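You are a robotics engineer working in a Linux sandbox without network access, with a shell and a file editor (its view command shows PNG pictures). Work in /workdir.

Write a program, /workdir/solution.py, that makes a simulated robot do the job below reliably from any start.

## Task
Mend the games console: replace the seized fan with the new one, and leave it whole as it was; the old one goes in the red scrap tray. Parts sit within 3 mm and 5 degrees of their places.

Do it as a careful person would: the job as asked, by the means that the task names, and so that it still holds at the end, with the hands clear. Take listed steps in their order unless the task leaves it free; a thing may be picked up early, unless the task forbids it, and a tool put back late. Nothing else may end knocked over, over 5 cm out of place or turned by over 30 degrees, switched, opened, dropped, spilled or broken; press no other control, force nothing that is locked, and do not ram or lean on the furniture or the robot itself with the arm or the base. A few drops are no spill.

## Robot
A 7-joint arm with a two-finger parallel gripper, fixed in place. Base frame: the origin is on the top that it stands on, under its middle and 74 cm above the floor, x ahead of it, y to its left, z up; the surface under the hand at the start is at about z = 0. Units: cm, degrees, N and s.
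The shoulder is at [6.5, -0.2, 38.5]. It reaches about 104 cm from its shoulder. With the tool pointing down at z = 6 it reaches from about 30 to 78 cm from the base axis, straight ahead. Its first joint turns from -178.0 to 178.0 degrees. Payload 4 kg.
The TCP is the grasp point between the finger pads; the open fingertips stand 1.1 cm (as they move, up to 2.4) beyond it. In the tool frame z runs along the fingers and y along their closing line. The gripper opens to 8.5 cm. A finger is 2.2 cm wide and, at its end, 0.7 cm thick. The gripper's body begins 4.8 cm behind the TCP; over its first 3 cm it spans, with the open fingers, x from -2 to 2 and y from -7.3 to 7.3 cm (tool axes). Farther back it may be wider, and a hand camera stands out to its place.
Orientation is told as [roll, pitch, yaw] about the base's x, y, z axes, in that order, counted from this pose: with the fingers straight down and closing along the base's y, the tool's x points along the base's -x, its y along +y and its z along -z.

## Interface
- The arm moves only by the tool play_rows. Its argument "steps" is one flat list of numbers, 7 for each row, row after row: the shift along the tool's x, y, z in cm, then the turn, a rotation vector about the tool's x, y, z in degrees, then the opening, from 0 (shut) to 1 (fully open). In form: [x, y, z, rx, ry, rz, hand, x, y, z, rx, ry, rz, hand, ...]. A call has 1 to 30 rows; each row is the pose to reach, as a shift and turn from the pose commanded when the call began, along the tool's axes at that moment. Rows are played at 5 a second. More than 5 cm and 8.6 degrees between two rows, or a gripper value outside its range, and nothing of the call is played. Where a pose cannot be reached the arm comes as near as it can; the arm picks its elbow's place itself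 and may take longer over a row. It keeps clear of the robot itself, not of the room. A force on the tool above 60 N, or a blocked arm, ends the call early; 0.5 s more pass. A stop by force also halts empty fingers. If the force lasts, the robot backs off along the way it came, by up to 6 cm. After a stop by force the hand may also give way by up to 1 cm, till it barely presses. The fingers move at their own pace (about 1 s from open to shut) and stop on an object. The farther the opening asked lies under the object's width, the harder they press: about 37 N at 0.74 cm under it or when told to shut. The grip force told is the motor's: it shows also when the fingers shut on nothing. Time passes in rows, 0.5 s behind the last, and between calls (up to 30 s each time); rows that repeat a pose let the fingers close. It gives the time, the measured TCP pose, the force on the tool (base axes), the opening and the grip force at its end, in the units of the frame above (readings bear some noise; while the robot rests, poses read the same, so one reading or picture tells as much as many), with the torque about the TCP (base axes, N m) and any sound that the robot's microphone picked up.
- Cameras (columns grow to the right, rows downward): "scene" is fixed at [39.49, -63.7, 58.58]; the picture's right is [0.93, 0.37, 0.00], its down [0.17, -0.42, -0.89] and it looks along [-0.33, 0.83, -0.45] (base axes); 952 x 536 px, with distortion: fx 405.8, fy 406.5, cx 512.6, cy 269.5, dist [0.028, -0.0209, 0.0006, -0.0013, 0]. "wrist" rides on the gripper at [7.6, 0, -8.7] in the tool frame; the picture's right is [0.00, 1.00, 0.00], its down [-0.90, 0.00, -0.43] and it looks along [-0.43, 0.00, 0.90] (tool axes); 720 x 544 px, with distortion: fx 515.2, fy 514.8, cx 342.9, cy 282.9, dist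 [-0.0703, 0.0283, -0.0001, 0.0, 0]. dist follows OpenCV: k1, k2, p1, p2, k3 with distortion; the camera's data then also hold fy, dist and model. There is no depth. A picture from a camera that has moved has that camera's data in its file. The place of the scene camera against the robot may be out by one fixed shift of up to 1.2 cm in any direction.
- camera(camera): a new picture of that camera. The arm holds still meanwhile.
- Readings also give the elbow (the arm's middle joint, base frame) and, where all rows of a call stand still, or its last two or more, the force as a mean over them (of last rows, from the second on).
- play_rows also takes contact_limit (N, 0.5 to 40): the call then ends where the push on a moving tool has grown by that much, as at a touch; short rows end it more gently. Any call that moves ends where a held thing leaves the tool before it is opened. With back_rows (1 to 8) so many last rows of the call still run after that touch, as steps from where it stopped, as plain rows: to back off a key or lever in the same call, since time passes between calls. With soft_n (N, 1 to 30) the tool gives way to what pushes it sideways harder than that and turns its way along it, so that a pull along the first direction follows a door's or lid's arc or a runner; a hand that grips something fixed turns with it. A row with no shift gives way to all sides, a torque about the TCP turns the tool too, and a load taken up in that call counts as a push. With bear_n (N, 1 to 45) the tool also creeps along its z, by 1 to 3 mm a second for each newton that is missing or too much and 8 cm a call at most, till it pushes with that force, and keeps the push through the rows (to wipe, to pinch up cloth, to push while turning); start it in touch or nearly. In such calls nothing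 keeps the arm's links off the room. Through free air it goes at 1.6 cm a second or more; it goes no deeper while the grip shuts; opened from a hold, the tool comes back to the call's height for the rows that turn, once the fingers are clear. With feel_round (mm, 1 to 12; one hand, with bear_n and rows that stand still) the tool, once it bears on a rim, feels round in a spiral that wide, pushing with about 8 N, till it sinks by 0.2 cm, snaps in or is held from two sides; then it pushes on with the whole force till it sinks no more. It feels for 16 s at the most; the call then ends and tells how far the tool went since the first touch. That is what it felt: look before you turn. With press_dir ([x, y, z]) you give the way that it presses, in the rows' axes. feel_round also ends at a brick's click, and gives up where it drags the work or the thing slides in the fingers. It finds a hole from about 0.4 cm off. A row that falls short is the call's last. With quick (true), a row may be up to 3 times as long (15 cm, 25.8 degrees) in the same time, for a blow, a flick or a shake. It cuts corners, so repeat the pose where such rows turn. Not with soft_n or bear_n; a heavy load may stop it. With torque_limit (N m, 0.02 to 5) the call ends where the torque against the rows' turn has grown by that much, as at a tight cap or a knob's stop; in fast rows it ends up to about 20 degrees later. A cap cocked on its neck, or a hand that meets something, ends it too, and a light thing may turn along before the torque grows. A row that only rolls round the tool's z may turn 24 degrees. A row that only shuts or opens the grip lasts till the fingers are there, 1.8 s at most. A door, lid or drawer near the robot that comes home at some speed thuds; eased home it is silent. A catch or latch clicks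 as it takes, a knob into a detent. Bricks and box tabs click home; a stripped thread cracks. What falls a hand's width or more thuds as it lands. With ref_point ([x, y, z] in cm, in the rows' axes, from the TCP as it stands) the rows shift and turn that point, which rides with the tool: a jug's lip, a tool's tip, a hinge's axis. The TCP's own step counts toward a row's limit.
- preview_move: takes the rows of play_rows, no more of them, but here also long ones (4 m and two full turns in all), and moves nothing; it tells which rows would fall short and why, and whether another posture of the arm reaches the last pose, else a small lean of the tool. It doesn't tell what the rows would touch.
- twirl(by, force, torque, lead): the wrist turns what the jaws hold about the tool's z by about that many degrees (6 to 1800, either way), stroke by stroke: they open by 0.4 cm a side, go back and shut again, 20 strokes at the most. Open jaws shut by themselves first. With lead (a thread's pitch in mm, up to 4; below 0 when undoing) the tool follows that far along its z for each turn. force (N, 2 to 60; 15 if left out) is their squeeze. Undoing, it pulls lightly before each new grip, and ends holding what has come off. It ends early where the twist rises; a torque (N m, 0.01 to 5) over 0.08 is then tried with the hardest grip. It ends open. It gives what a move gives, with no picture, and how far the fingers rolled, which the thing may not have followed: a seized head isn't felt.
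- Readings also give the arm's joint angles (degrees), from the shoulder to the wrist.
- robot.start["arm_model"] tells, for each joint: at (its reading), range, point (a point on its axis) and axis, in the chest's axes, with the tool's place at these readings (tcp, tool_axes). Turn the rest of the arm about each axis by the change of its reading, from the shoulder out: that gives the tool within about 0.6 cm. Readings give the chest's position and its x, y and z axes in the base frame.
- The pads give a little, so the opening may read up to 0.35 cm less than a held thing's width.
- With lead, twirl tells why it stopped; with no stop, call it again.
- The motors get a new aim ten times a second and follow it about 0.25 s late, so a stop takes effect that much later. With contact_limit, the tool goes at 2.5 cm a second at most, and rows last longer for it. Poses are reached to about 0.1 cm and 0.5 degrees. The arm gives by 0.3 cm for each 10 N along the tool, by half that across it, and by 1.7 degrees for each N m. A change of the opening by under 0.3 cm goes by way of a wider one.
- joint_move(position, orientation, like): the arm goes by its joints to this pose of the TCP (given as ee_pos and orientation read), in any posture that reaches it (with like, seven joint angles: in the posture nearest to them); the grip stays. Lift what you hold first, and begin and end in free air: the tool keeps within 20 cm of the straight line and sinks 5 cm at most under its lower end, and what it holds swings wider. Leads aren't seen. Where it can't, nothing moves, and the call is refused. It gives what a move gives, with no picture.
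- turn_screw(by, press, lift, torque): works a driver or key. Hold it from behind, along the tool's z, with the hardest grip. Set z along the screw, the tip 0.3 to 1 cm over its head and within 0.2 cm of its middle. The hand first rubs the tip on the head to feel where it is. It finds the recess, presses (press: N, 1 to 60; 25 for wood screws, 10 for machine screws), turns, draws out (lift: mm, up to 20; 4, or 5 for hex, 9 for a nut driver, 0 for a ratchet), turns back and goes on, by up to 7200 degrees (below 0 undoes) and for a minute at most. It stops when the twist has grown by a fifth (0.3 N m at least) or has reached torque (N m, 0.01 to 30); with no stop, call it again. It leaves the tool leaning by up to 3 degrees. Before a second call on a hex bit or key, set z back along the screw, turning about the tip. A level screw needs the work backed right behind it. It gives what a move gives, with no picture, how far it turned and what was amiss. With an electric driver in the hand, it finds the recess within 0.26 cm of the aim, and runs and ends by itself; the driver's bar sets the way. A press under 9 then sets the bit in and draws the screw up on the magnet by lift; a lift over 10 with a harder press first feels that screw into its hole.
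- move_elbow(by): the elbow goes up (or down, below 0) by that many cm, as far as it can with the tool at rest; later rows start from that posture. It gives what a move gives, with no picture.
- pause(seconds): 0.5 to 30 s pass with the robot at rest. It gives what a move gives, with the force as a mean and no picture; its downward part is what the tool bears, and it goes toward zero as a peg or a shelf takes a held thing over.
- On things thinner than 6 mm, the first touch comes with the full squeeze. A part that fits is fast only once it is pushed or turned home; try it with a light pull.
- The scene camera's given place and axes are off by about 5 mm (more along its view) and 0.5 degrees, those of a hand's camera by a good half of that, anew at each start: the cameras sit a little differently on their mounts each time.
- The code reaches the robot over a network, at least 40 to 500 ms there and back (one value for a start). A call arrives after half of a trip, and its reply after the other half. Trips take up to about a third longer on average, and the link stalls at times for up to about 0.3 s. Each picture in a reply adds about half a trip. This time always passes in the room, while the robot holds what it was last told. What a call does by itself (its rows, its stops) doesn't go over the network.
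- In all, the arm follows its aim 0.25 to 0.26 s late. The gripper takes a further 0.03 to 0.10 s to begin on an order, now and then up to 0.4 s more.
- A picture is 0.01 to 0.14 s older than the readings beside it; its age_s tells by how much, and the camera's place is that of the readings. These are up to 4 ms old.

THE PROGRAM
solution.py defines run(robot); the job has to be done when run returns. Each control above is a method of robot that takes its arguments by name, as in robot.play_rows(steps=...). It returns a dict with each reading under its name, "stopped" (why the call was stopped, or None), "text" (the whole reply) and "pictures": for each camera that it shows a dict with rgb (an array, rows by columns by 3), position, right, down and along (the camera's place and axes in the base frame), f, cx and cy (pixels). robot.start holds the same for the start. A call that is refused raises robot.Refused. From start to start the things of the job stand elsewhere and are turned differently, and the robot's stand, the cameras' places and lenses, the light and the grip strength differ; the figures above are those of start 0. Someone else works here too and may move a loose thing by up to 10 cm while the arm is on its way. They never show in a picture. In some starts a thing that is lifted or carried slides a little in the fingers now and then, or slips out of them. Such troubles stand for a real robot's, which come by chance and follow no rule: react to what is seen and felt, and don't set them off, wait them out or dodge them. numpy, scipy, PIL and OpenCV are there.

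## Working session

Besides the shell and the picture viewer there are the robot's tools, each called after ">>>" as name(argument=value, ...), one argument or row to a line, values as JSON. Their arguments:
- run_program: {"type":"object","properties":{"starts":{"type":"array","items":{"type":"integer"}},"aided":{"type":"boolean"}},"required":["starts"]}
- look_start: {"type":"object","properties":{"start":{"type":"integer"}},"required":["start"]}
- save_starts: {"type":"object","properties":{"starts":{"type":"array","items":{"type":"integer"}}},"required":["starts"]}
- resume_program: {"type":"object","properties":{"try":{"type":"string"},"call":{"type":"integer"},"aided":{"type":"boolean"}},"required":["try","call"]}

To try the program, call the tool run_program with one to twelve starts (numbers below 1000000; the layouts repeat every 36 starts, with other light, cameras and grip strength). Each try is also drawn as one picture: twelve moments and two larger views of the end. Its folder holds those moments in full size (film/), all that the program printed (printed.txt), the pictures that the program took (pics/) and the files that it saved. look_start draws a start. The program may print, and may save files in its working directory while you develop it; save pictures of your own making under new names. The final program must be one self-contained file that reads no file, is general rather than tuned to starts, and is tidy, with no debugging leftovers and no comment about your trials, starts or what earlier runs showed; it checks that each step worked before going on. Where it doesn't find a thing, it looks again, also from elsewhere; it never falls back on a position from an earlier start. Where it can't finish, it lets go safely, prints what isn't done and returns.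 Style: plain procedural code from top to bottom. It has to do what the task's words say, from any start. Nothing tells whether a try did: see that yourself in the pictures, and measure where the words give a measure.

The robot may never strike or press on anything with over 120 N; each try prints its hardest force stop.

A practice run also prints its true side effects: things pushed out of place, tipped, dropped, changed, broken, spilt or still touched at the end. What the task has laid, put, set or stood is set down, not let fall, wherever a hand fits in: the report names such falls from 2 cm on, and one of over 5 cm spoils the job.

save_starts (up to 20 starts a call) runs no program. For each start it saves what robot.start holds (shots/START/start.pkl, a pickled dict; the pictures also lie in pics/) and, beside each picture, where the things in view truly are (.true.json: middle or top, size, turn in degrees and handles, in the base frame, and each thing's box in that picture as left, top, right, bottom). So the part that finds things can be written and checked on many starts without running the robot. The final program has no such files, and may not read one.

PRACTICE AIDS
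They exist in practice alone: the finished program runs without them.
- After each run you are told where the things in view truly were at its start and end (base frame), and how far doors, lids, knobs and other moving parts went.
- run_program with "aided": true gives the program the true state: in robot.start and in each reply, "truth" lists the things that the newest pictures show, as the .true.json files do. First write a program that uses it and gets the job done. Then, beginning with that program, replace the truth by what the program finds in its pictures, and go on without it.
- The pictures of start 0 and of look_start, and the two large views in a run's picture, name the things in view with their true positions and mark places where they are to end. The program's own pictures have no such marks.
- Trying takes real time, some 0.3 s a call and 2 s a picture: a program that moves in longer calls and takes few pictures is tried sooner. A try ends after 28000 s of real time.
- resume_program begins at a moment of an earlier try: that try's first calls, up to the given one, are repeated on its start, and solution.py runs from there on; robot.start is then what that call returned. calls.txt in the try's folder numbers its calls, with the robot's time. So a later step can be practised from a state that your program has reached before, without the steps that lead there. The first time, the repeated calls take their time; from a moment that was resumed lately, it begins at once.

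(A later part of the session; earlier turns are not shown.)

```bash
cd /workdir; cat src/b_vision.py src/c_world.py
```

```text
# ---------------------------------------------------------------- pictures

def view_of(picture, width):
    view = SimpleNamespace(lens=picture, image=picture['rgb'].astype(np.float32), told=shift(*picture['position']))
    view.told[:3, :3] = Rotation.from_matrix(np.c_[picture['right'], picture['down'], picture['along']]).as_matrix()
    view.hand = view.told @ inv(CAMERA)
    covered = np.zeros(view.image.shape[:2], np.uint8)
    for box in finger_boxes(width):
        cv2.fillConvexPoly(covered, cv2.convexHull(project(view, placed(view.hand, corners(*box))).astype(np.int32)), 1)
    view.clear = 1 - cv2.dilate(covered, np.ones((7, 7), np.uint8))
    view.image = np.dstack([view.image, cv2.GaussianBlur(np.float32(100) * coloured(view, BROWN), (0, 0), 1)])
    return view


def look():
    return view_of(now.robot.camera(camera='wrist')['pictures']['wrist'], now.reading['gripper_width'])


def project(view, points, mount=None):
    lens = view.lens
    seen = placed(inv(view.told @ (now.mount if mount is None else mount)), points)
    x, y = seen[..., 0] / np.maximum(seen[..., 2], 0.5), seen[..., 1] / np.maximum(seen[..., 2], 0.5)
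    k1, k2, p1, p2, k3 = lens['dist']
    r2 = np.minimum(x * x + y * y, 1.5)
    gain = 1 + r2 * (k1 + r2 * (k2 + r2 * k3)) + 2 * (p1 * y + p2 * x)
    return np.stack([lens['f'] * (x * gain + p2 * r2) + lens['cx'], lens['fy'] * (y * gain + p1 * r2) + lens['cy']], -1)


def rays(view, pixels):
    """The camera's place, and the directions in which it sees these pixels."""
    lens, camera = view.lens, view.told @ now.mount
    matrix = np.array([[lens['f'], 0, lens['cx']], [0, lens['fy'], lens['cy']], [0, 0, 1]])
    flat = cv2.undistortPoints(np.asarray(pixels, float).reshape(-1, 1, 2), matrix, np.asarray(lens['dist'], float))
    return camera[:3, 3], np.c_[flat[:, 0], np.ones(len(flat))] @ camera[:3, :3].T


def at_height(view, pixels, height):
    eye, directions = rays(view, pixels)
    return eye + directions * (height - eye[2]) / np.minimum(directions[:, 2:], -0.05)


def sample(image, pixels):
    """The image's values at a row or a grid of pixels; zero outside it."""
    grid = np.asarray(pixels, np.float32).reshape(-1, pixels.shape[-2], 2)
    return cv2.remap(image, grid, None, cv2.INTER_LINEAR).reshape(pixels.shape[:-1] + image.shape[2:])


def tints(view):
    """Logarithms of red over green, blue over green and brightness, against the white of the lid."""
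    red, green, blue = np.log((cv2.GaussianBlur(view.image[..., :3], (0, 0), 1) + 3) / now.white).transpose(2, 0, 1)
    return red - green, blue - green, (red + green + blue) / 3


def coloured(view, colour):
    """The pixels that have the colour of the new fan or of the seized one."""
    red, blue, light = tints(view)
    if colour == BLUE:
        mask = (blue - red > 0.7) & (blue > 0.25)
    else:
        mask = (light < -0.6) & (red - blue > 0.11) & (red > 0.02) & (red < 0.5) & (blue > -0.7)
    return cv2.dilate(cv2.erode(view.clear * mask, np.ones((3, 3), np.uint8)), np.ones((5, 5), np.uint8))


def blobs(mask, least):
    mask = cv2.morphologyEx(mask.astype(np.uint8), cv2.MORPH_CLOSE, np.ones((5, 5), np.uint8))
    found = cv2.findContours(mask, cv2.RETR_EXTERNAL, cv2.CHAIN_APPROX_NONE)[0]
    return [contour[:, 0] for contour in found if cv2.contourArea(contour) > least]


def box_around(points):
    """The level pose, length and width of the smallest rectangle round the points."""
    (x, y), (length, width), angle = cv2.minAreaRect(points[:, :2].astype(np.float32))
    return shift(x, y) @ turn(z=angle + 90 * (length < width)), max(length, width), min(length, width)


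# ---------------------------------------------------------------- fitting outlines to pictures

def edges(view, pose, outlines, search):
    """Points along the outlines as this view has them, each with the nearby edge of the right colour."""
    rows = []
    for points, colour, widest in outlines:
        if search <= widest:
            pixels = project(view, placed(pose, points))
            ring = cv2.convexHull(pixels.astype(np.float32), returnPoints=False)[:, 0]
            after = np.roll(ring, -1)
            along = pixels[after] - pixels[ring]
            lengths = norm(along, axis=1) + 1e-9
            count = int(np.clip(lengths.sum() / 5, 5, 90))
            spots = np.interp((np.arange(count) + 0.5) / count * lengths.sum(), np.r_[0, np.cumsum(lengths)],
                              np.arange(len(ring) + 1))
            side, share = spots.astype(int), spots[:, None] % 1
            rows.append(np.c_[points[ring[side]] * (1 - share) + points[after[side]] * share,
                              along[side, ::-1] * (1, -1) / lengths[side, None], np.tile(colour, (count, 1))])
    points, normals, colours = np.hsplit(np.vstack(rows), (3, 5))
    pixels = project(view, placed(pose, points))
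    steps = np.arange(-search - 1.5, search + 1.6, 0.5)
    tracks = pixels[:, None] + steps[:, None] * normals[:, None]
    strips = sample(view.image, tracks)
    profiles = np.einsum('ijk,ik->ij', strips, colours)
    drops = profiles[:, :-4] - profiles[:, 4:]
    best = 1 + (drops[:, 1:-1] * (1 - 0.5 * (steps[3:-3] / search) ** 2)).argmax(1)
    before, peak, behind = (drops[np.arange(len(best)), best + k] for k in (-1, 0, 1))
    gaps = steps[best + 2] + 0.25 * np.clip((behind - before) / np.maximum(2 * peak - before - behind, 1e-6), -2, 2)
    visible = sample(view.clear, tracks).min(1) > 0
    found = peak > 2.5 + 0.05 * strips[..., :3].mean((1, 2))
    return SimpleNamespace(points=points[visible], normals=normals[visible], gaps=gaps[visible], found=found[visible],
                           pixels=(pixels + gaps[:, None] * normals)[visible], colours=colours[visible])


def fit(outlines, pose, views, play, searches=WIDE_SEARCH, axes=None, mount_play=None):
    """Shift and turn the pose, within about that play, till the outlines lie on the pictures' edges.

    The play counts in the pose's own axes unless others are given. With mount_play the camera's place on
    the wrist is corrected too. Returns the pose and the share of the outlines that the pictures bear out.
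    """
    spread = np.r_[play, () if mount_play is None else mount_play]
    change, mount, axes = np.zeros(len(spread)), now.mount, pose if axes is None else axes

    def moved(trial):
        return axes @ nudge(trial[:6]) @ inv(axes) @ pose

    def misses(trial):
        tried, camera = moved(trial), mount if mount_play is None else mount @ nudge(trial[6:])
        return np.concatenate([((project(view, placed(tried, e.points), camera) - e.pixels) * e.normals).sum(1)[e.found]
                               for view, e in zip(views, matches)])

    for search in searches:
        matches = [edges(view, moved(change), outlines, search) for view in views]
        miss = misses(change)
        if len(miss) < 12:
            return pose, 0.0
        slopes = np.array([misses(change + step) - miss for step in np.eye(len(change)) * 1e-3]).T / 1e-3
        step = np.zeros(len(change))
        for scale in np.maximum(0.5, np.array([1, 0.5, 0.25, 0.25]) * search):
            weighted = slopes.T / (scale ** 2 + (miss + slopes @ step) ** 2) * min(1, 100 / len(miss))
            step = -np.linalg.solve(weighted @ slopes + np.diag(spread ** -2.0), weighted @ miss + change / spread ** 2)
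        change += step
        if mount_play is not None:
            now.mount = mount @ nudge(change[6:])
    good = np.concatenate([e.found & (abs(e.gaps) < 1.2) for e in matches])
    colours = np.vstack([e.colours for e in matches])
    shares = [good[(colours == colour).all(1)].sum() / ((colours == colour).all(1).sum() + 3)
              for colour in np.unique(colours, axis=0)]
    return moved(change), float(np.mean(shares))


def overlap(first, second):
    """The area that the convex hulls of two sets of pixels share, against the area that they cover."""
    first, second = cv2.convexHull(np.float32(first)), cv2.convexHull(np.float32(second))
    shared = cv2.intersectConvexConvex(first, second)[0]
    return shared / (cv2.contourArea(first) + cv2.contourArea(second) - shared)


def find_by_label(outlines, views):
    """The best level match of a lid or shield, starting from each yellow patch that could be its label."""
    label = outlines[0][0]
    middle, (length, width, _) = label.mean(0), np.ptp(label, axis=0)
    best = None, 0.0
    for view in views:
        red, blue, _ = tints(view)
        for contour in blobs((blue < -0.4) & (red + blue < -0.35) & (abs(red) < 0.3), 120):
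            spot, seen_length, seen_width = box_around(at_height(view, contour, middle[2]))
            eye = (view.told @ now.mount)[2, 3]
            height = eye - (eye - middle[2]) * length / seen_length
            if abs(seen_width / seen_length * length / width - 1) > 0.25 or not -4 < height < 14:
                continue
            spot = box_around(at_height(view, contour, height))[0]
            for flip in (0, 180):
                guess = shift(z=height) @ spot @ turn(z=flip) @ shift(*-middle)
                pose, share = fit(outlines, guess, [view], (2, 2, 2, 2, 2, 8), (20, 14, 10, 6, 4, 3, 2, 2))
                if share > best[1]:
                    best = pose, share
    return best


# ---------------------------------------------------------------- the map of the bench

CELL = 0.25
BENCH = corners(np.arange(-30, 50, CELL), np.arange(-45, 35, CELL), (0,)).reshape(320, 320, 3)


def cells(points):
    return np.clip(np.round((placed(inv(now.console), points) - BENCH[0, 0])[..., :2] / CELL), 0, 319).astype(int)


def round_patch(radius):
    return cv2.getStructuringElement(cv2.MORPH_ELLIPSE, (2 * int(radius / CELL) + 1,) * 2)


def map_bench(views, middle=(0, 0, 0), radius=np.inf):
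    """Note which cells around the middle are bare bench in one of the views."""
    points = placed(now.console, BENCH)
    seen, bare = np.zeros((2, 320, 320), bool)
    for view in views:
        red, blue, _ = tints(view)
        like_bench = np.hypot(red - now.bench_tint[0], blue - now.bench_tint[1]) < 0.16
        pixels = project(view, points)
        seen |= sample(view.clear, pixels) > 0
        bare |= sample(view.clear * like_bench, pixels) > 0
    fresh = seen & (norm(points[..., :2] - np.asarray(middle)[:2], axis=2) < radius)
    now.taken[fresh] = cv2.medianBlur(np.uint8(~bare), 3)[fresh]


def footprint(points):
    ring = cv2.convexHull(cells(points)[:, ::-1].astype(np.int32))
    return cv2.fillConvexPoly(np.zeros_like(now.taken), ring, 1)


def terrain(without=None, margin=0.0, unknown=1.9):
    """The height of things on the bench. Unknown ones count as low if narrow and as tall if wide."""
    heights, known = np.zeros((320, 320), np.float32), np.zeros_like(now.taken)
    for part in now.parts:
        for box in part.boxes if part.pose is not None and part is not now.held else ():
            points = placed(part.pose, corners(*box))
            if part is without:
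                known |= cv2.dilate(footprint(points), round_patch(0.5))
            else:
                known |= footprint(points)
                heights = np.maximum(heights, footprint(points) * np.float32(points[:, 2].max()))
    regions = cv2.connectedComponents(1 - now.taken)[1]
    open_bench = regions == np.bincount(regions[regions > 0], minlength=2)[1:].argmax() + 1
    wide = cv2.morphologyEx(~open_bench & (1 - known), cv2.MORPH_OPEN, round_patch(5))
    rising = np.minimum(2 * CELL * cv2.distanceTransform(wide, cv2.DIST_L2, 3), 27)
    return cv2.dilate(np.maximum.reduce([heights, rising, np.float32(unknown) * (now.taken > known)]), round_patch(margin))


def load_points():
    """Points of the hand and of what it holds, in the hand's axes."""
    if not now.held:
        return hand_points(now.opening)
    return np.vstack([hand_points(now.width), placed(now.in_hand, filled(now.held.boxes))])


def headroom(pose, points, heights):
    points = placed(pose, points)
    return (points[:, 2] - heights[tuple(cells(points).T)]).min()


def travel(goal):
    """Swing the hand round to the goal, just high enough to pass over everything on the way."""
    if abs(now.reading['joint angles'][2]) > 28 and hand()[2, 3] > 7 and not now.held:
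        now.reading = now.robot.move_elbow(by=20)
    start, heights, points = hand(), terrain(margin=1.25), load_points()
    first, last = polar(start), polar(goal)
    first[5] += 360 * round((now.reading['joint angles'][6] - first[5]) / 360)
    last[5] += 360 * round((arm_for(goal)[2] - last[5]) / 360)
    change = last - first
    count = int(max(norm(goal[:3, 3] - start[:3, 3]) / 2.2, norm(change[3:]) / 6, abs(change[0] + change[5]) / 6)) + 2
    path = [from_polar(*(first + change * share)) for share in np.linspace(0, 1, count)]
    needs = np.array([1.2 - headroom(pose, points, heights) for pose in path])
    lifts = [max(0, (needs - 1.5 * np.maximum(abs(np.arange(count) - k) - 1, 0)).max()) for k in range(count)]
    stations = [start] + [shift(z=lift) @ pose for lift, pose in zip(lifts, path)] + [goal]
    rows = [pose for a, b in zip(stations, stations[1:]) if not near(a, b, 0.01, 0.1)
            for pose in line(a, b, 2.5 if now.held else 4.0)]
    if not play(rows) or not near(hand(), goal, 1.0, 4):
        raise Setback('the hand did not get to its place')


def viewpoint(target, distance, spin, outward=0.0, raised=5.0):
    """The hand pose whose camera has the target at this distance, that many degrees above the picture's middle."""
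    camera = from_polar(*polar(shift(*target) @ DOWN)[:3], 0, outward, spin) @ shift(*-CAMERA[:3, 3]) @ CAMERA
    return camera @ turn(x=raised) @ shift(z=-distance) @ turn(x=-raised) @ inv(CAMERA)


def look_at(target, distance, spins, raised=5.0):
    """One view of the target for each spin of the wrist, from as near as there is room."""
    now.opening = 0 if now.held else 8.5
    views, heights, points = [], terrain(margin=1.25), load_points()
    for spin in sorted(spins, reverse=bool(polar(hand())[5] > 0)):
        for extra, outward in product((0, 4, 8, 14, 22), (0, 10, 20, 30)):
            pose = viewpoint(target, distance + extra, spin, outward, raised)
            if reachable(pose) and headroom(pose, points, heights) > 1.2:
                travel(pose)
                views.append(look())
                break
    return views


# ---------------------------------------------------------------- finding things

def find_console():
    """Sweep the camera along the bench till it sees the lid."""
    move(shift(z=max(0, 39 - hand()[2, 3])) @ hand())
    start = polar(hand())[0]
    for outward, swing in product((35, 15), (0, -35, 35, -70, 70, -105, 105)):
        travel(from_polar(np.clip(start + swing, -165, 165), 48, 39, 0, outward, 0))
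        now.reading = now.robot.move_elbow(by=20)
        found, share = find_by_label(LID_OUTLINES, [look()])
        if share > 0.65 and abs(found[2, 3]) < 2:
            return shift(*found[:2, 3]) @ turn(z=heading(found))
    raise Setback('the console was not found')


def learn_colours(views):
    """Take the lid's top as white, and the commonest tint in front of the console as the bench's."""
    top = placed(now.console, filled([((-7, 7), (3.5, 6), (7.7, 7.7)), ((-8, -5.5), (-2, 6), (7.7, 7.7))]))
    colours = np.vstack([sample(view.image, project(view, top))[:, :3] for view in views])
    colours = colours[(colours.max(1) < 250) & (colours.min(1) > 60)]
    if len(colours) > 20:
        now.white = np.float32(np.median(colours / colours[:, 1:2], axis=0) * np.median(colours[:, 1]))
    front = placed(now.console, filled([((-10, 30), (-30, -10), (0, 0))], 1))
    seen = [sample(np.dstack(tints(view)[:2]), project(view, front))[sample(view.clear, project(view, front)) > 0]
            for view in views]
    now.bench_tint = np.median(np.vstack(seen), axis=0)


def survey():
    """Look straight down on the working area from four places, and map it."""
    views, now.opening = [], 0 if now.held else 8.5
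    for x, y in ((0, 8), (24, 8), (24, -20), (0, -20)):
        travel(viewpoint(placed(now.console, (x, y, 0)), 48, 0, 25.5, 0))
        views.append(look())
    if now.bench_tint is None:
        learn_colours(views)
    map_bench(views)
    return views


def calibrate():
    """From several sides, measure the console's place and the camera's place on the wrist together."""
    middle = placed(now.console, (0, 0, 7.7))
    views = look_at(middle, 27, (-110, -40, 40, 110))
    pose, share = fit(LID_OUTLINES, now.console, views, (1, 1, .03, .03, .03, 3), (20, 12, 8, 5, 3, 2, 2, 2),
                      mount_play=(.4, .4, .4, .4, .4, .4))
    if share < 0.7:
        raise Setback('the console could not be measured')
    now.console = shift(*pose[:2, 3]) @ turn(z=heading(pose))
```

```bash
cd /workdir; cat src/d_find.py src/e_handle.py
```

```text
def find_tray(views):
    """The pose of the red patch that is most nearly as large as the tray's rim, if there is one."""
    best, least = None, 2.5
    for view in views:
        for contour in blobs(tints(view)[0] > 0.45, 1500):
            pose, length, width = box_around(at_height(view, contour, 2.3))
            if abs(length - 11) + abs(width - 9) < least:
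                best, least = pose, abs(length - 11) + abs(width - 9)
    return best


def fan_spots(fan, views):
    """Up to three places where the views show much of the fan's colour, the likeliest first."""
    points = placed(now.console, BENCH + (0, 0, 2))
    votes = np.mean([sample(np.float32(coloured(view, fan.colour)), project(view, points)) for view in views], axis=0)
    votes = cv2.GaussianBlur(votes, (0, 0), 2 / CELL) * (terrain(fan) < 10)
    spots = []
    while len(spots) < 3 and votes.max() > 0.012:
        spots.append(points[np.unravel_index(votes.argmax(), votes.shape)])
        votes[norm(points - spots[-1], axis=2) < 7] = 0
    return spots


def sticker_evidence(pose, views):
    """Positive if the views bear out that the yellow sticker is on the side of the pose's x axis."""
    evidence = 0.0
    for view, side in product(views, (-1, 1)):
        eye = (inv(pose) @ view.told)[:3, 3]
        hub = project(view, placed(pose, disc(0, 0, 0.55 * side, 0.45)[:, [2, 0, 1]]))
        yellow = (sample(tints(view)[1], hub) < -0.45).mean()
        evidence += side * max(0, side * eye[0] / norm(eye) - 0.15) * (yellow - 0.25)
    return evidence


def fit_fan(fan, spot, views):
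    """The fan's pose near this spot, however it stands, leans or lies, and how well that covers its colour."""
    matrix, vector, sights = 0.01 * np.eye(3), 0.01 * spot, []
    for view in views:
        patches = [patch for patch in blobs(coloured(view, fan.colour), 150)
                   if norm(at_height(view, patch, spot[2]).mean(0) - spot) < 4]
        if patches:
            sights.append((view, np.vstack(patches)))
            eye, (ray,) = rays(view, cv2.minAreaRect(np.vstack(patches))[0])
            across = np.eye(3) - np.outer(ray, ray) / (ray @ ray)
            matrix, vector = matrix + across, vector + across @ eye
    if len(sights) < 2:
        return None, 0.0
    middle, turns, misfit = np.linalg.solve(matrix, vector), Rotation.random(4000, 0), 0
    for view, pixels in sights:
        eye, ring = rays(view, pixels)
        directions = disc(0, 0, 0, 1) @ np.linalg.svd([middle - eye])[2][::-1]
        widths = np.ptp(ring @ directions.T * norm(middle - eye) ** 2 / (ring @ (middle - eye))[:, None], axis=0)
        own = abs(directions @ turns.as_matrix())
        misfit += abs(own @ (1.2, 3.3, 3.3) + 0.7 * norm(own[..., 1:], axis=2) - widths).sum(1)
    guesses = [shift(*middle) @ turn(*vector) for vector in turns.as_rotvec(degrees=True)[misfit.argsort()[:12]]]
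    pose = max((fit(fan.outlines, guess, views, (1, 1, 1, 15, 15, 15), WIDE_SEARCH[1:]) for guess in guesses),
               key=lambda result: result[1])[0]
    if pose[2, 3] < 0.8:
        pose = shift(*pose[:2, 3], 0.6) @ turn(z=heading(pose @ turn(z=90))) @ turn(z=-90) @ turn(y=-90)
    cover = np.mean([overlap(pixels, project(view, placed(pose, FAN_SHAPE))) for view, pixels in sights])
    return pose @ turn(z=180 * (sticker_evidence(pose, views) < 0)), cover


def search(part):
    """Find a part anew: first round the place where it was last, then from above the whole bench."""
    last, part.pose = part.pose, None
    try:
        if (last is None or not examine(part, look_at((*last[:2, 3], 3), 36, (-50, 50)))) and not examine(part, survey()):
            raise Setback(f'the {part.name} was not found')
    finally:
        part.pose = last if part.pose is None else part.pose


def examine(part, views):
    """Look closely wherever the views seem to show the part. Tells whether it was found."""
    if part.colour:
        return any(examine_fan(part, spot) for spot in fan_spots(part, views))
    pose, share = find_by_label(part.outlines, views)
    if share > 0.4:
        views = look_at((pose @ part.grips[0])[:3, 3], 28, (-70, 0, 70))
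        pose, share = fit(part.outlines, pose, views, (2, 2, 2, 10, 10, 5))
    if share > 0.6:
        part.pose, part.sure = pose, True
    return share > 0.6


def examine_fan(fan, spot):
    views = look_at(spot, 20, (-100, 0, 100))
    pose, cover = fit_fan(fan, spot, views)
    if cover > 0.65:
        fan.pose, fan.sure = pose, True
        map_bench(views, spot, 7)
    return cover > 0.65


def confirm(part):
    """Check with a new picture that the part is where it is thought to be, and refine its pose."""
    play = (0.5, 0.5, 0.01, 0.05, 0.05, 4) if part.colour else (0.5, 0.5, 0.15, 1, 1, 4)
    pose, share = fit(part.outlines, part.pose, [look()], play, axes=shift(*part.pose[:3, 3]))
    part.sure = share > (0.3 if part.colour else 0.5) and near(pose, part.pose, 0.6 if part.colour else 1.2, 10)
    if not part.sure:
        raise Setback(f'the {part.name} is not where it was')
    part.pose = pose

# ---------------------------------------------------------------- taking and putting

def back_off():
    move(hand() @ shift(z=-4))


def let_go():
    now.held = None
    set_fingers(now.width + now.gap)
    back_off()


def take(part, grip, width, gap=1.6, by_eye=True):
    """Grip the part where it is that wide, coming in with the fingers open by the gap more."""
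    now.opening, now.width, now.gap = width + gap, width, gap
    travel(part.pose @ grip @ shift(z=-4))
    if by_eye:
        confirm(part)
    move(part.pose @ grip @ shift(z=-2.2))
    if move(part.pose @ grip @ shift(z=-0.8), 0.5, contact_limit=4):
        move(part.pose @ grip, 0.4, contact_limit=4)
    if not near(hand(), part.pose @ grip, 0.45, 4):
        part.sure = False
        back_off()
        raise Setback(f'the fingers met something beside the {part.name}')
    if not part.colour:
        confirm(part)
        part.home = part.pose if part.home is None else part.home
    set_fingers(0)
    if not holds(width):
        part.sure = False
        let_go()
        raise Setback(f'the fingers missed the {part.name}')
    now.held, now.in_hand = part, inv(hand()) @ part.pose
    now.taken[cv2.dilate(footprint(placed(part.pose, corners(*part.boxes[0]))), round_patch(0.75)) > 0] = 0


def check_hold():
    """See how the part sits in the fingers now: it may have slid or swung between the pads."""
    part, views, play, axes = now.held, [look()], (0.5, 0.1, 0.5, 1, 5, 1), hand()
    pose, share = fit(part.outlines, part.pose, views, play, (8, 5, 4, 3, 2, 2, 2), axes)
    if share < 0.75:
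        guesses = [axes @ shift(x, 0, z + 1.5) @ turn(y=swing) @ shift(z=-1.5) @ now.in_hand
                   for x, z, swing in product((-0.6, 0, 0.6), (0, 0.7), (-10, 0, 10))]
        slid = [fit(part.outlines, guess, views, play, axes=axes) for guess in guesses]
        pose, share = max([(pose, share + 0.1)] + slid, key=lambda result: result[1])
    if share > 0.5 and not (part.colour and near(pose, part.pose, 0.12, 1.3)):
        part.pose, now.in_hand = pose, inv(axes) @ pose
    return share > 0.5


def hand_for(goal, above=0.0):
    """The hand pose that holds the part so far above the goal."""
    return shift(z=above) @ goal @ inv(now.in_hand)


def height_over(goal):
    return (now.held.pose - goal)[2, 3]


def set_down(goal):
    """Lower the held part till it rests at the goal, and let it go."""
    part = now.held
    travel(hand_for(goal, 2.5))
    check_hold()
    move(hand_for(goal, 2.0))
    if move(hand_for(goal, 0.7), 0.5, contact_limit=3):
        move(hand_for(goal, -0.8), 0.25, contact_limit=2)
    if height_over(goal) > 0.7:
        now.taken |= footprint(placed(goal, corners(*part.boxes[0])))
        move(hand_for(goal, height_over(goal) + 2))
        raise Setback(f'something is in the way of the {part.name}')
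    part.pose = goal
    let_go()


def free_spots(length, width, room, towards):
    """Level poses where a rectangle has that much bare bench round it, the nearest to a point first."""
    heights, points = terrain(), placed(now.console, BENCH)
    for part in now.parts:
        if part.colour and part.pose is not None and not now.held.colour:
            heights[norm(points[..., :2] - part.pose[:2, 3], axis=2) < 4.5] = 4
    gaps = CELL * cv2.distanceTransform(np.pad(np.uint8(heights[1:-1, 1:-1] == 0), 1), cv2.DIST_L2, 5)
    gaps = cv2.erode(gaps, np.ones((int(length / CELL), int(width / CELL)), np.uint8))
    spots = points[::8, ::8][gaps[::8, ::8] >= room]
    return [shift(*spot) @ turn(z=heading(now.console)) for spot in spots[norm(spots - towards, axis=1).argsort()]]


def parking_place(part):
    """The pose on free bench, near the console and within easy reach, in which the lid or shield can wait."""
    (left, right), (front, back), (foot, _) = part.boxes[0]
    for room, nearest in ((3, 41), (1.5, 36)):
        for spot in free_spots(right - left, back - front, room, now.console[:3, 3]):
            if arm_for(hand_for(spot, 5 - foot))[0] < 71 and polar(spot @ DOWN)[1] > nearest:
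                return spot @ shift(z=-foot)
    raise Setback(f'there is no room for the {part.name}')


# ---------------------------------------------------------------- getting hold of a fan

def effort(pose):
    """How awkward a hand pose is; infinite if the hand cannot come in to it."""
    if lean(pose) > 58 or not reachable(pose) or not reachable(pose @ shift(z=-4)):
        return np.inf
    return lean(pose) + 0.1 * abs(arm_for(pose)[2])


def room_for(pose, points, heights):
    return min(headroom(pose, points, heights), headroom(pose @ shift(z=-4), points, heights))


def best_grip(fan):
    """The fan's pose, with its top chosen to suit, and the grip, width and gap that serve best where it is."""
    safe, bare, options = terrain(fan, 0.25), terrain(fan, unknown=0.6), []
    for (grip, width), quarter, flip in product(FAN_GRIPS, (0, 90, 180, 270), (0, 180)):
        pose, grip = fan.pose @ turn(x=quarter), turn(z=flip) @ grip
        cost = effort(pose @ grip) + 0.3 * lean(grip)
        if fan.colour == BLUE:
            cost += 60 * (not ready_to_seat(grip)) + 60 * (lean(grip) > 56)
        cost += 150 * sum(near(pose @ grip, tried, 0.7, 12) for tried in now.failed_grips)
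        for gap in (1.6, 0.8) if cost < np.inf else ():
            points = hand_points(width + gap)
            tight = 80 * (room_for(pose @ grip, points, safe) < 0.1) - 300 * np.clip(room_for(pose @ grip, points, bare), -1, 0)
            options.append((cost + tight + 20 * (gap < 1), pose, grip, width, gap))
    if not options:
        fan.sure = False
        raise Setback(f'the {fan.name} is out of reach')
    return min(options, key=lambda option: option[0])[1:]


def ready_to_seat(grip):
    return near(grip, FAN_GRIP, 1.5, 15)


def take_fan(fan, pose, grip, width, gap):
    fan.pose = pose
    now.failed_grips.append(pose @ grip)
    take(fan, grip, width, gap)
    now.failed_grips.pop()


def rests(spot, yaws, heights):
    """The poses in which the held fan can be left standing or lying at the spot, the easiest first."""
    sides = [shift(z=2) @ turn(x=quarter) for quarter in (0, 90, 180, 270)] + [shift(z=0.6) @ turn(y=side) for side in (90, -90)]
    goals, points = [spot @ turn(z=yaw) @ side for side, yaw in product(sides, yaws)], hand_points(now.width + now.gap)
    goals = [goal for goal in goals if effort(hand_for(goal)) < np.inf and room_for(hand_for(goal), points, heights) > 0]
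    return sorted(goals, key=lambda goal: effort(hand_for(goal)))


def staging_place(fan):
    """A pose on free bench where the held fan can be left for a better grip: standing, if the hand can do that."""
    heights, points = terrain(margin=0.75), hand_points(5.6)
    for room, standing in ((4, True), (7, False), (4, False)):
        for spot in [spot for spot in free_spots(1, 1, room, fan.pose[:3, 3]) if 44 < polar(spot @ DOWN)[1] < 64][:40]:
            for goal in rests(spot, range(0, 360, 30), heights):
                regrip = shift(*goal[:3, 3]) @ turn(z=heading(goal)) @ FAN_GRIP
                if not standing or goal[2, 3] > 1 and effort(regrip) < 11 and room_for(regrip, points, heights) > 0.1:
                    return goal
    raise Setback(f'there is no room to turn the {fan.name}')


def put_aside(part):
    set_down(staging_place(part) if part.colour else parking_place(part))
    if part.colour:
        part.sure = False
        examine_fan(part, part.pose[:3, 3])


# ---------------------------------------------------------------- fitting parts

def press(force, rows, **options):
    play([hand()] * rows, bear_n=force, press_dir=(-hand()[2, :3]).tolist(), **options)


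def seat(goal, entry):
    """Line the held part up by eye over the goal and lower it in. Tells whether it went home."""
    for above in (1.1, 0.7, 0.35):
        if not check_hold():
            return False
        move(hand_for(goal, entry + above), 0.5)
    if move(hand_for(goal, entry - 0.4), 0.25, contact_limit=3):
        move(hand_for(goal, -0.5), 0.3, contact_limit=3)
    if height_over(goal) > 0.2:
        press(6, 10, soft_n=1)
    return height_over(goal) < 0.3


def insert(entry):
    """Bring the held part into its home, which it enters from the given height; try round about if it catches."""
    part, home = now.held, now.held.home
    if arm_for(hand_for(home, entry + 1.5))[0] < 72.6 and lean(hand_for(home)) < 25:
        travel(hand_for(home, entry + 1.5))
        for x, y in ((0, 0), (0, 0), (0.15, 0), (-0.15, 0), (0, 0.15), (0, -0.15)):
            if seat(home @ shift(x, y), entry):
                return
            move(shift(z=entry + 1.5 - height_over(home)) @ hand(), 0.7)
    put_aside(part)
    part.sure = False
    raise Setback(f'the {part.name} does not go into its place')


def check_home(part):
    views = [look()]
    pose, share = fit(part.outlines, part.home, views, (0.3, 0.3, 0.3, 2, 2, 2), (5, 3, 2, 2))
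    part.pose, part.sure = part.home, share > 0.5 and near(pose, part.home, 0.3, 3)
    if part.colour and sticker_evidence(pose, views) < 0:
        part.sure = False
    if not part.sure:
        raise Setback(f'the {part.name} does not sit right in its place')
```

```bash
cd /workdir; cat src/f_job.py; cat dev/debug.py; cat dev/inj1.py; cat tools/off.py tools/ed.py tools/ev.sh tools/show.py
```

```text
# ---------------------------------------------------------------- the steps of the job

def prepare(case, lid, shield, old_fan, new_fan, tray):
    """Find and measure everything before anything is opened."""
    now.console = lid.pose = find_console()
    views = survey()
    calibrate()
    map_bench(views)
    case.pose = lid.pose = shield.pose = now.console
    old_fan.pose = old_fan.home = new_fan.home = now.console @ shift(6.2, 0, 3.4)
    tray.pose = find_tray(views)
    if tray.pose is None:
        raise Setback('the tray was not found')
    if not examine(new_fan, views):
        search(new_fan)


def stand_ready(fan):
    """Regrip the new fan till it can be taken from above with its sticker away from the camera. Returns that grip."""
    for _ in range(5):
        if now.held:
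            put_aside(fan)
        if not fan.sure:
            search(fan)
        choice = best_grip(fan)
        if ready_to_seat(choice[1]):
            return choice
        take_fan(fan, *choice)
    raise Setback(f'the {fan.name} could not be turned the right way round')


def fetch(cover):
    if not now.held:
        if not cover.sure:
            search(cover)
        grips = [grip for grip in cover.grips if effort(cover.pose @ grip) < np.inf]
        take(cover, (grips or cover.grips)[0], cover.width)


def park(part):
    fetch(part)
    put_aside(part)


def locate_tray(tray):
    """Look for the tray where it was, then from higher up, then all over the bench. Returns the views."""
    for distance in (34, 50, None):
        views = look_at(tray.pose[:3, 3], distance, (0,), 15) if distance else survey()
        pose = find_tray(views)
        if pose is not None:
            tray.pose = pose
            return views
    raise Setback('the tray was not found')


def in_tray(point, tray):
    x, y, z = placed(inv(tray.pose), point)
    return abs(x) < 4.6 and abs(y) < 3.6 and z < 2.9


def scrap(fan, tray):
    """Lift the seized fan out and set it down in the tray."""
    if not now.held and fan.sure and fan.pose is fan.home:
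        take(fan, FAN_GRIP, 4.0, by_eye=False)
    elif not now.held:
        search(fan)
        locate_tray(tray)
        if in_tray(fan.pose[:3, 3], tray):
            return
        take_fan(fan, *best_grip(fan))
    locate_tray(tray)
    goals = rests(tray.pose @ shift(z=0.4), (0, 90, 180, 270), terrain(margin=0.25))
    if not goals:
        put_aside(fan)
        raise Setback(f'the {fan.name} needs another grip')
    set_down(goals[0])
    if not any(in_tray(spot, tray) for spot in fan_spots(fan, locate_tray(tray))):
        raise Setback(f'the {fan.name} is not in the tray')


def fit_new_fan(fan):
    """Seat the new fan with its sticker to the vent."""
    if not now.held or not ready_to_seat(inv(now.in_hand)):
        take_fan(fan, *stand_ready(fan))
    insert(1.95)
    let_go()
    check_home(fan)


def recheck(cover, beneath, refit):
    """After a mishap with the lid or shield, clear it off the case and see to the part that lies beneath."""
    search(cover)
    if norm(cover.pose[:2, 3] - now.console[:2, 3]) < 15:
        park(cover)
    now.opening = beneath.width + 1.6
    travel(beneath.home @ beneath.grips[0] @ shift(z=-4))
    try:
        check_home(beneath)
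    except Setback:
        persist(refit, beneath)


def fit_shield(shield, fan=None):
    if fan and not shield.sure:
        recheck(shield, fan, fit_new_fan)
    fetch(shield)
    insert(0.8)
    let_go()
    check_home(shield)


def fit_lid(lid, shield):
    if not lid.sure:
        recheck(lid, shield, fit_shield)
    fetch(lid)
    now.sounds = ''
    insert(0.8)
    for force in (16, 20, 26):
        if 'snap' not in now.sounds:
            press(force, 8, soft_n=2)
    let_go()
    check_home(lid)
    if 'snap' not in now.sounds:
        lid.sure = False
        raise Setback('the lid does not snap home')


def persist(step, *parts):
    """Carry out a step, beginning it anew after a setback."""
    for tries_left in range(7, -1, -1):
        try:
            return step(*parts)
        except Setback as setback:
            if not tries_left:
                raise
            print('Trying again:', setback)


def withdraw():
    """Set down whatever is still held, and lift the hand clear."""
    try:
        if now.held:
            put_aside(now.held)
    except Setback:
        if now.held:
            now.held = None
            move(shift(z=-hand()[2, 3]) @ hand(), 0.4, contact_limit=3)
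            let_go()
    move(shift(z=max(0, 24 - hand()[2, 3])) @ hand())


def new_part(name, boxes, outlines=None, grips=None, width=None, colour=None):
    return SimpleNamespace(name=name, boxes=boxes, outlines=outlines, grips=grips, width=width, colour=colour,
                           pose=None, home=None, sure=True)


def run(robot):
    case, tray = new_part('case', CASE_BOXES), new_part('tray', TRAY_BOXES)
    lid = new_part('lid', LID_BOXES, LID_OUTLINES, LID_GRIPS, 3.4)
    shield = new_part('shield', SHIELD_BOXES, SHIELD_OUTLINES, SHIELD_GRIPS, 0.2)
    old_fan = new_part('seized fan', FAN_BOXES, [(FAN_SHAPE, BROWN, 99)], [FAN_GRIP], 4.0, BROWN)
    new_fan = new_part('new fan', FAN_BOXES, [(FAN_SHAPE, BLUE, 99)], [FAN_GRIP], 4.0, BLUE)
    vars(now).update(robot=robot, reading=robot.start, opening=8.5, held=None, sounds='', failed_grips=[],
                     mount=np.eye(4), white=np.float32([200, 200, 200]), bench_tint=None, console=np.eye(4),
                     taken=np.ones((320, 320), np.uint8), parts=[case, lid, shield, old_fan, new_fan, tray])
    steps = [('find the console, the tray and the new fan', prepare, *now.parts),
             ('stand the new fan ready', stand_ready, new_fan),
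             ('take the lid off', park, lid),
             ('take the shield off', park, shield),
             ('put the seized fan in the tray', scrap, old_fan, tray),
             ('seat the new fan', fit_new_fan, new_fan),
             ('put the shield back', fit_shield, shield, new_fan),
             ('put the lid back', fit_lid, lid, shield)]
    try:
        while steps:
            persist(*steps[0][1:])
            steps.pop(0)
        print('The console is mended and closed; the seized fan is in the tray.')
    except (Setback, robot.Refused) as trouble:
        print(f'Stopped: {trouble}. Not done:', '; '.join(step[0] for step in steps))
    withdraw()


# ---- development wrapper
import pickle, time, warnings; warnings.simplefilter("ignore")
np.set_printoptions(precision=2, suppress=True, linewidth=200)
INJECT = {}
SALT = 0
DBG = SimpleNamespace(fuse=None, n=0, truth={}, t0=time.time())
def six(T): return np.r_[T[:3, 3], Rotation.from_matrix(T[:3, :3]).as_euler('xyz', degrees=True)]
def say(*a): print('[%5.1f]' % now.reading['clock'], *a)
class Spy:
    def __init__(self, robot): self.robot = robot; self.start = robot.start; self.Refused = robot.Refused; self.note(robot.start)
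    def note(self, r):
        for t in r.get('truth') or []:
            if 'centre' in t: DBG.truth[t['name']] = t
    def __getattr__(self, name):
        def call(**k):
            r = None
            if name == 'play_rows' and INJECT and now.held and 'bear_n' not in k:
                rows = np.reshape(k['steps'], (-1, 7))
                if DBG.fuse is not None and DBG.fuse < len(rows):
                    j = DBG.fuse; DBG.fuse = None
                    rows = np.vstack([rows, rows[-1:], rows[-1:]])[:j + 3].copy(); rows[j:, 6] = (now.width + 1.5) / 8.5
                    r = self.robot.play_rows(steps=rows.ravel().tolist())
                    r = self.robot.play_rows(steps=[0, 0, 0, 0, 0, 0, (now.width + 1.5) / 8.5] * 2)
                    r['stopped'] = 'INJECTED: the held thing left the tool'
                    print('Injected', now.held.name, 'row', DBG.row, 'hand', np.round(placed(inv(now.console), r['ee_pos']), 1))
                elif DBG.fuse is not None: DBG.fuse -= len(rows)
            r = r or getattr(self.robot, name)(**k); self.note(r)
            if name == 'camera':
                DBG.n += 1
                pickle.dump({'pic': {a: b for a, b in r['pictures'][k['camera']].items() if a != 'rgb'}, 'width': now.reading['gripper_width'], 'mount': now.mount, 'white': now.white, 'console': now.console,
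                             'truth': r.get('truth'), 'held': now.held and now.held.name, 'in_hand': getattr(now, 'in_hand', None), 'tag': sys._getframe(2).f_code.co_name + '<' + sys._getframe(3).f_code.co_name}, open('v%03d.pkl' % DBG.n, 'wb'))
            elif 'joint angles' in r:
                extra = [l for l in r['text'].split('\n') if not l.startswith(('clock', 'ee_pos', 'orientation', 'contact_force', 'wrist_torque', 'gripper_width', 'grip_force', 'joint', 'elbow', 'chest', 'mean', 'truth'))]
                print('      %6.1f' % r['clock'], name[:5], r['ee_pos'], r['orientation'], 'F', r['contact_force'], 'w', r['gripper_width'], 'J', np.round(r['joint angles']).astype(int), r['stopped'] or '', ' | '.join(x[:140] for x in extra))
            return r
        return call
import sys
def traced(f, show=lambda r: r):
    def g(*a, **k):
        try: r = f(*a, **k)
        except Setback as e:
            say('!!', f.__name__, 'Setback:', e); raise
        say(f.__name__, *[getattr(x, 'name', '') for x in a if hasattr(x, 'name')], '->', show(r)); return r
    return g
def rel(T): return None if T is None else six(inv(now.console) @ T)

_fit = fit
def fit(*a, **k):
    r = _fit(*a, **k); DBG.last = r[1]; return r
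def tr(name):
    t = DBG.truth.get({'lid': 'console lid', 'shield': 'steel shield'}.get(name, name)); return t and (t['centre'], t['yaw'], t['tilt'])
def partinfo(p): return '%s share %.2f v%d' % (rel(p.pose), DBG.last, DBG.n)
def wrap(name, show):
    f = globals()[name]
    def g(*a, **k):
        try: r = f(*a, **k)
        except Setback as e:
            say('!!', name, e, 'share %.2f v%d' % (getattr(DBG, 'last', 0), DBG.n)); raise
        say(name, *[x.name for x in a if hasattr(x, 'name')], '->', show(r, *a)); return r
    globals()[name] = g
wrap('calibrate', lambda r: (six(now.console), difference(np.eye(4), now.mount), round(DBG.last, 2)))
wrap('confirm', lambda r, p, *a: partinfo(p))
wrap('check_home', lambda r, p: partinfo(p))
wrap('examine_fan', lambda r, p, s: (r, partinfo(p), tr(p.name)))
wrap('search', lambda r, p: (partinfo(p), tr(p.name)))
wrap('check_hold', lambda r: '%s %s slide %s' % (r, partinfo(now.held), difference(DBG.grip, inv(now.in_hand))))
def taken(r, p, grip, *a):
    DBG.grip = grip; DBG.fuse = None
    f = sys._getframe(); step = None
    while f:
        if f.f_code.co_name == 'persist': step = f.f_locals['step'].__name__
        f = f.f_back
    key = step + ' ' + p.name
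    if INJECT.get(key):
        lo, hi = INJECT[key].pop(0); DBG.fuse = DBG.row = int(DBG.rng.integers(lo, hi + 1))
    return 'grip', six(grip), difference(grip, inv(now.in_hand)), now.reading['gripper_width']
wrap('take', taken)
wrap('set_down', lambda r, g: rel(g))
wrap('insert', lambda r, e: difference(now.held.home, now.held.pose))
wrap('press', lambda r, *a: (a, height_over(now.held.home)))
wrap('locate_tray', lambda r, t: rel(t.pose))
wrap('best_grip', lambda r, f: (six(r[1]), r[2:], 'lean %.0f' % lean(r[0] @ r[1])))
_run = run
def run(robot):
    import io, contextlib
    log = open('log.txt', 'w'); DBG.rng = np.random.default_rng(int(robot.start['pictures']['wrist']['rgb'].sum()) + SALT)
    try:
        with contextlib.redirect_stdout(log): _run(Spy(robot))
    finally:
        log.close()
        L = open('log.txt').read().split('\n')
        print('; '.join([l[:130].replace('Trying again: the', '') for l in L if l.startswith(('Trying', 'Stopped', 'The console'))][-16:]), '| real %.0f s, %d views' % (time.time() - DBG.t0, DBG.n))
INJECT = {'park lid': [(1,10)], 'park shield': [(1,11)], 'scrap seized fan': [(1,22)], 'fit_new_fan new fan': [(1,16)], 'fit_shield shield': [(5,14)], 'fit_lid lid': [(5,12)]}
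SALT = 1
import sys, pickle, json, glob, numpy as np, cv2, time
np.set_printoptions(precision=2, suppress=True, linewidth=170)
for f in sorted(glob.glob('/workdir/src/[a-y]_*.py')): exec(compile(open(f).read(), f, 'exec'))
now.mount = np.eye(4); now.white = np.array([200., 200, 200], np.float32); now.held = None
def pk(f, w=8.5):
    d = pickle.load(open(f, 'rb')); return view_of(d['pic'] if 'pic' in d else d['pictures']['wrist'], d.get('width', w))
def draw(view, pose, outlines, search=2, scale=1, im=None):
    if im is None: im = cv2.resize(view.lens['rgb'][:, :, ::-1], None, fx=scale, fy=scale, interpolation=cv2.INTER_CUBIC).copy()
    e = edges(view, pose, outlines, search); px = project(view, placed(pose, e.points))
    for p, g, f in zip(px, e.gaps, e.found):
        cv2.circle(im, tuple(((p + .5) * scale - .5).round().astype(int)), 1, (0, 255, 0) if f and abs(g) < 1.2 else (0, 0, 255), -1)
    return im
def sheet(ims, cols, out='/workdir/view/m.png', scale=1):
    ims = list(ims)
    h = max(i.shape[0] for i in ims); w = max(i.shape[1] for i in ims)
    ims = [cv2.copyMakeBorder(i, 0, h - i.shape[0], 0, w - i.shape[1], 0) for i in ims]
    while len(ims) % cols: ims.append(np.zeros_like(ims[0]))
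    im = np.vstack([np.hstack(ims[i:i + cols]) for i in range(0, len(ims), cols)])
    cv2.imwrite(out, cv2.resize(im, None, fx=scale, fy=scale, interpolation=cv2.INTER_AREA))
def six(T): return np.r_[T[:3, 3], Rotation.from_matrix(T[:3, :3]).as_euler('xyz', degrees=True)]
def runviews(run):
    run = glob.glob(f'/workdir/runs/{run}')[0]; out = []
    pngs = sorted(f for f in glob.glob(run + '/pics/*_wrist.png') if not f.split('/')[-1].startswith('000'))
    for f, png in zip(sorted(glob.glob(run + '/v*.pkl')), pngs):
        d = pickle.load(open(f, 'rb')); d['pic']['rgb'] = cv2.imread(png)[:, :, ::-1].copy()
        now.mount = np.eye(4); v = view_of(d['pic'], d['width']); v.d = d; out.append(v)
    if out: now.mount, now.white, now.console = d['mount'], d['white'], d['console']
    return out
def truth(v, name):
    t = [t for t in v.d['truth'] or [] if t['name'] == name and 'centre' in t]
    return t[0] if t else None
def sub(p, a, b, n=1):
    s=open(p).read(); assert s.count(a)>=1, (p,a); assert n==0 or s.count(a)==n, (p,a,s.count(a)); open(p,'w').write(s.replace(a,b))
def cut(p, a, b, new):
    s=open(p).read(); i=s.index(a); j=s.index(b,i) if b else len(s); open(p,'w').write(s[:i]+new+s[j:])
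A,B,C,D,E,F=['/workdir/src/'+x for x in ('a_base.py','b_vision.py','c_world.py','d_find.py','e_handle.py','f_job.py')]
#!/bin/sh
grep -v '^      ' /workdir/runs/$1/log.txt | grep -v "${2:-check_hold\|confirm .* ->\|press}" | cut -c1-${3:-200}
__name__='x'
exec(open('/workdir/tools/fanfit.py').read())
V=runviews(sys.argv[1]); ks=[int(k) for k in sys.argv[2].split(',')]
ims=[]
for k in ks:
    im=(255*(V[k-1].lens['rgb'][:,:,::-1]/255.)**0.75).astype(np.uint8).copy(); cv2.putText(im,'v%d %s'%(k,V[k-1].d['tag']),(5,25),0,0.8,(0,0,255),2); ims.append(im)
sheet(ims,min(len(ks),int(sys.argv[3]) if len(sys.argv)>3 else 3),scale=float(sys.argv[4]) if len(sys.argv)>4 else 0.6)
```

```bash
cd /workdir; ls runs | tail -20; tools/ev.sh '025_start9' | head -40; cat tools/fanfit.py
```

```text
021_start1
022_start0
022_start11
022_start13
022_start2
022_start3
022_start5
023_start11
024_start11
024_start15
024_start16
024_start17
024_start21
024_start32
025_start10
025_start14
025_start4
025_start6
025_start8
025_start9
[ 42.2] calibrate -> (array([ 22.26,  62.93,   0.  ,   0.  ,   0.  , -89.91]), array([ 0.05,  0.09, -0.15,  0.35,  0.07, -0.01]), 0.97)
[ 58.6] examine_fan new fan -> (np.True_, '[ 30.62  -8.18   2.   -89.68  -0.03  62.25] share 0.88 v12', ([14.1, 32.4, 2.0], -28.0, 0))
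[ 58.6] best_grip new fan -> (array([  0. ,   0. ,   2.7, 180. ,   0. , 180. ]), (4.0, 1.6), 'lean 0')
[ 73.0] take lid -> ('grip', array([  0.32,   0.5 ,  10.27, 180.  ,  -8.  , 180.  ]), array([ 0.01,  0.03, -0.01,  0.06,  0.19, -0.07]), 3.37)
Injected lid row 5 hand [-0.3 -9.9 14.5]
[ 76.9] !! set_down the lid slipped out of the fingers share 0.92 v14
Trying again: the lid slipped out of the fingers
[123.3] !! search the lid was not found share 0.14 v26
Trying again: the lid was not found
[169.0] !! search the lid was not found share 0.15 v38
Trying again: the lid was not found
[217.3] search lid -> ('[ 0.55 -5.3  -0.08 24.59 -0.05  7.02] share 0.97 v50', ([14.4, 62.1, 5.6], -83.0, 25))
[229.1] take lid -> ('grip', array([  0.32,   0.5 ,  10.27, 180.  ,  -8.  , 180.  ]), array([ 0.  , -0.1 ,  0.07, -0.04,  0.02, -0.13]), 3.41)
[239.4] set_down -> [  4.  -17.   -3.2   0.    0.   -0. ]
[248.8] take shield -> ('grip', array([  0.33,   0.  ,   8.22, 180.  ,  -8.  , 180.  ]), array([ 0.04, -0.01, -0.08, -0.01, -0.25,  0.07]), 0.18)
Injected shield row 7 hand [ 12.  -12.7  11.2]
[253.1] !! set_down the shield slipped out of the fingers share 0.95 v55
Trying again: the shield slipped out of the fingers
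[273.4] search shield -> ('[ 6.84 -7.89  0.03  0.33 -0.11 -1.51] share 0.98 v60', ([14.4, 56.1, 5.8], -91.0, 0))
[284.8] take shield -> ('grip', array([  0.33,   0.  ,   8.22, 180.  ,  -8.  , 180.  ]), array([ 0.06, -0.03,  0.17, -0.01, -0.17, -0.01]), 0.18)
[296.5] set_down -> [ 22.  -19.   -4.6   0.    0.   -0. ]
[306.0] take seized fan -> ('grip', array([  0. ,   0. ,   2.7, 180. ,   0. , 180. ]), array([ 0.04, -0.01,  0.05, -0.1 , -0.1 ,  0.09]), 3.98)
[309.8] locate_tray tray -> [ 19.02   9.01   0.     0.     0.   179.94]
Injected seized fan row 15 hand [19.4  8.8 16.2]
[313.4] !! set_down the seized fan slipped out of the fingers share 0.95 v64
Trying again: the seized fan slipped out of the fingers
[336.0] examine_fan seized fan -> (np.True_, '[  19.68    8.43    2.51 -179.82   -0.58  -22.59] share 0.77 v69', ([30.7, 43.3, 2.4], -112.0, 0))
[336.0] search seized fan -> ('[  19.68    8.43    2.51 -179.82   -0.58  -22.59] share 0.77 v69', ([30.7, 43.3, 2.4], -112.0, 0))
[343.8] locate_tray tray -> [  18.99    9.      0.      0.      0.   -179.94]
[343.8] best_grip new fan -> (array([  0. ,   0. ,   2.7, 180. ,   0. , 180. ]), (4.0, 1.6), 'lean 0')
[354.9] take new fan -> ('grip', array([  0. ,   0. ,   2.7, 180. ,   0. , 180. ]), array([ 0.12,  0.06, -0.06,  0.12, -0.38,  0.32]), 4.0)
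Injected new fan row 11 hand [ 6.  -0.2  9.6]
[359.9] !! insert the new fan slipped out of the fingers share 0.95 v71
Trying again: the new fan slipped out of the fingers
[381.3] examine_fan new fan -> (np.True_, '[ 12.97  -3.03   1.08 -30.1   78.55 -10.27] share 0.76 v76', ([19.3, 50.1, 1.1], -90.0, 79))
[381.3] search new fan -> ('[ 12.97  -3.03   1.08 -30.1   78.55 -10.27] share 0.76 v76', ([19.3, 50.1, 1.1], -90.0, 79))
[381.3] best_grip new fan -> (array([ -2.09,   0.  ,   1.46, 180.  , -55.  ,  -0.  ]), (4.0, 1.6), 'lean 26')
[402.6] take new fan -> ('grip', array([ -2.09,   0.  ,   1.46, 180.  , -55.  ,  -0.  ]), array([ 0.09, -0.04, -0.08,  0.06, -0.06,  0.38]), 4.0)
[425.2] set_down -> [ 12.  -29.    0.6  30.   90.    0. ]
[438.0] examine_fan new fan -> (np.True_, '[ 12.08 -29.22   0.6  -60.09  90.     0.  ] share 0.75 v81', ([-6.9, 50.9, 0.6], 120.0, 90))
exec(open('/workdir/tools/off.py').read())
def fan(c): return SimpleNamespace(colour=c, outlines=[(FAN_SHAPE, c, 99)])
def rerun(r):
    V=runviews(r)
    for v in V: v.image[...,3]=cv2.GaussianBlur(np.float32(100) * coloured(v, BROWN), (0, 0), 1)
    return V
if __name__=='__main__':
  for pat in sys.argv[1:]:
    for r in sorted(glob.glob('/workdir/runs/'+pat)):
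        r=r.split('/')[-1]; V=rerun(r); k=0
        while k<len(V)-2:
            if all('examine_fan' in v.d.get('tag','') or v.d['tag']=='look_at<run' for v in V[k:k+3]):
                vs=V[k:k+3]
                for nm,c in (('new fan',BLUE),('seized fan',BROWN)):
                    t=[truth(v,nm) for v in vs if truth(v,nm)]
                    if not t: continue
                    t=t[0]; cen=np.array(t['centre'])
                    if norm((vs[1].hand[:3,3]-cen)[:2])>4: continue
                    t0=time.time(); p,s=fit_fan(fan(c),cen*(1,1,0)+(0.5,-0.4,2),vs)
                    if p is None: print(r,k,nm,'none'); continue
                    n=p[:3,0]; e=np.degrees(np.arcsin(n[2])); roll=np.degrees(np.arctan2(p[2,1],p[2,2]))
                    print(r,k,nm,'err',p[:3,3]-cen,'az %.1f el %.1f roll %.1f'%(np.degrees(np.arctan2(n[1],n[0])),e,(roll+45)%90-45),'| yaw',t['yaw'],'tilt',t['tilt'],'share %.2f  %.1fs'%(s,time.time()-t0))
                k+=3
            else: k+=1
```

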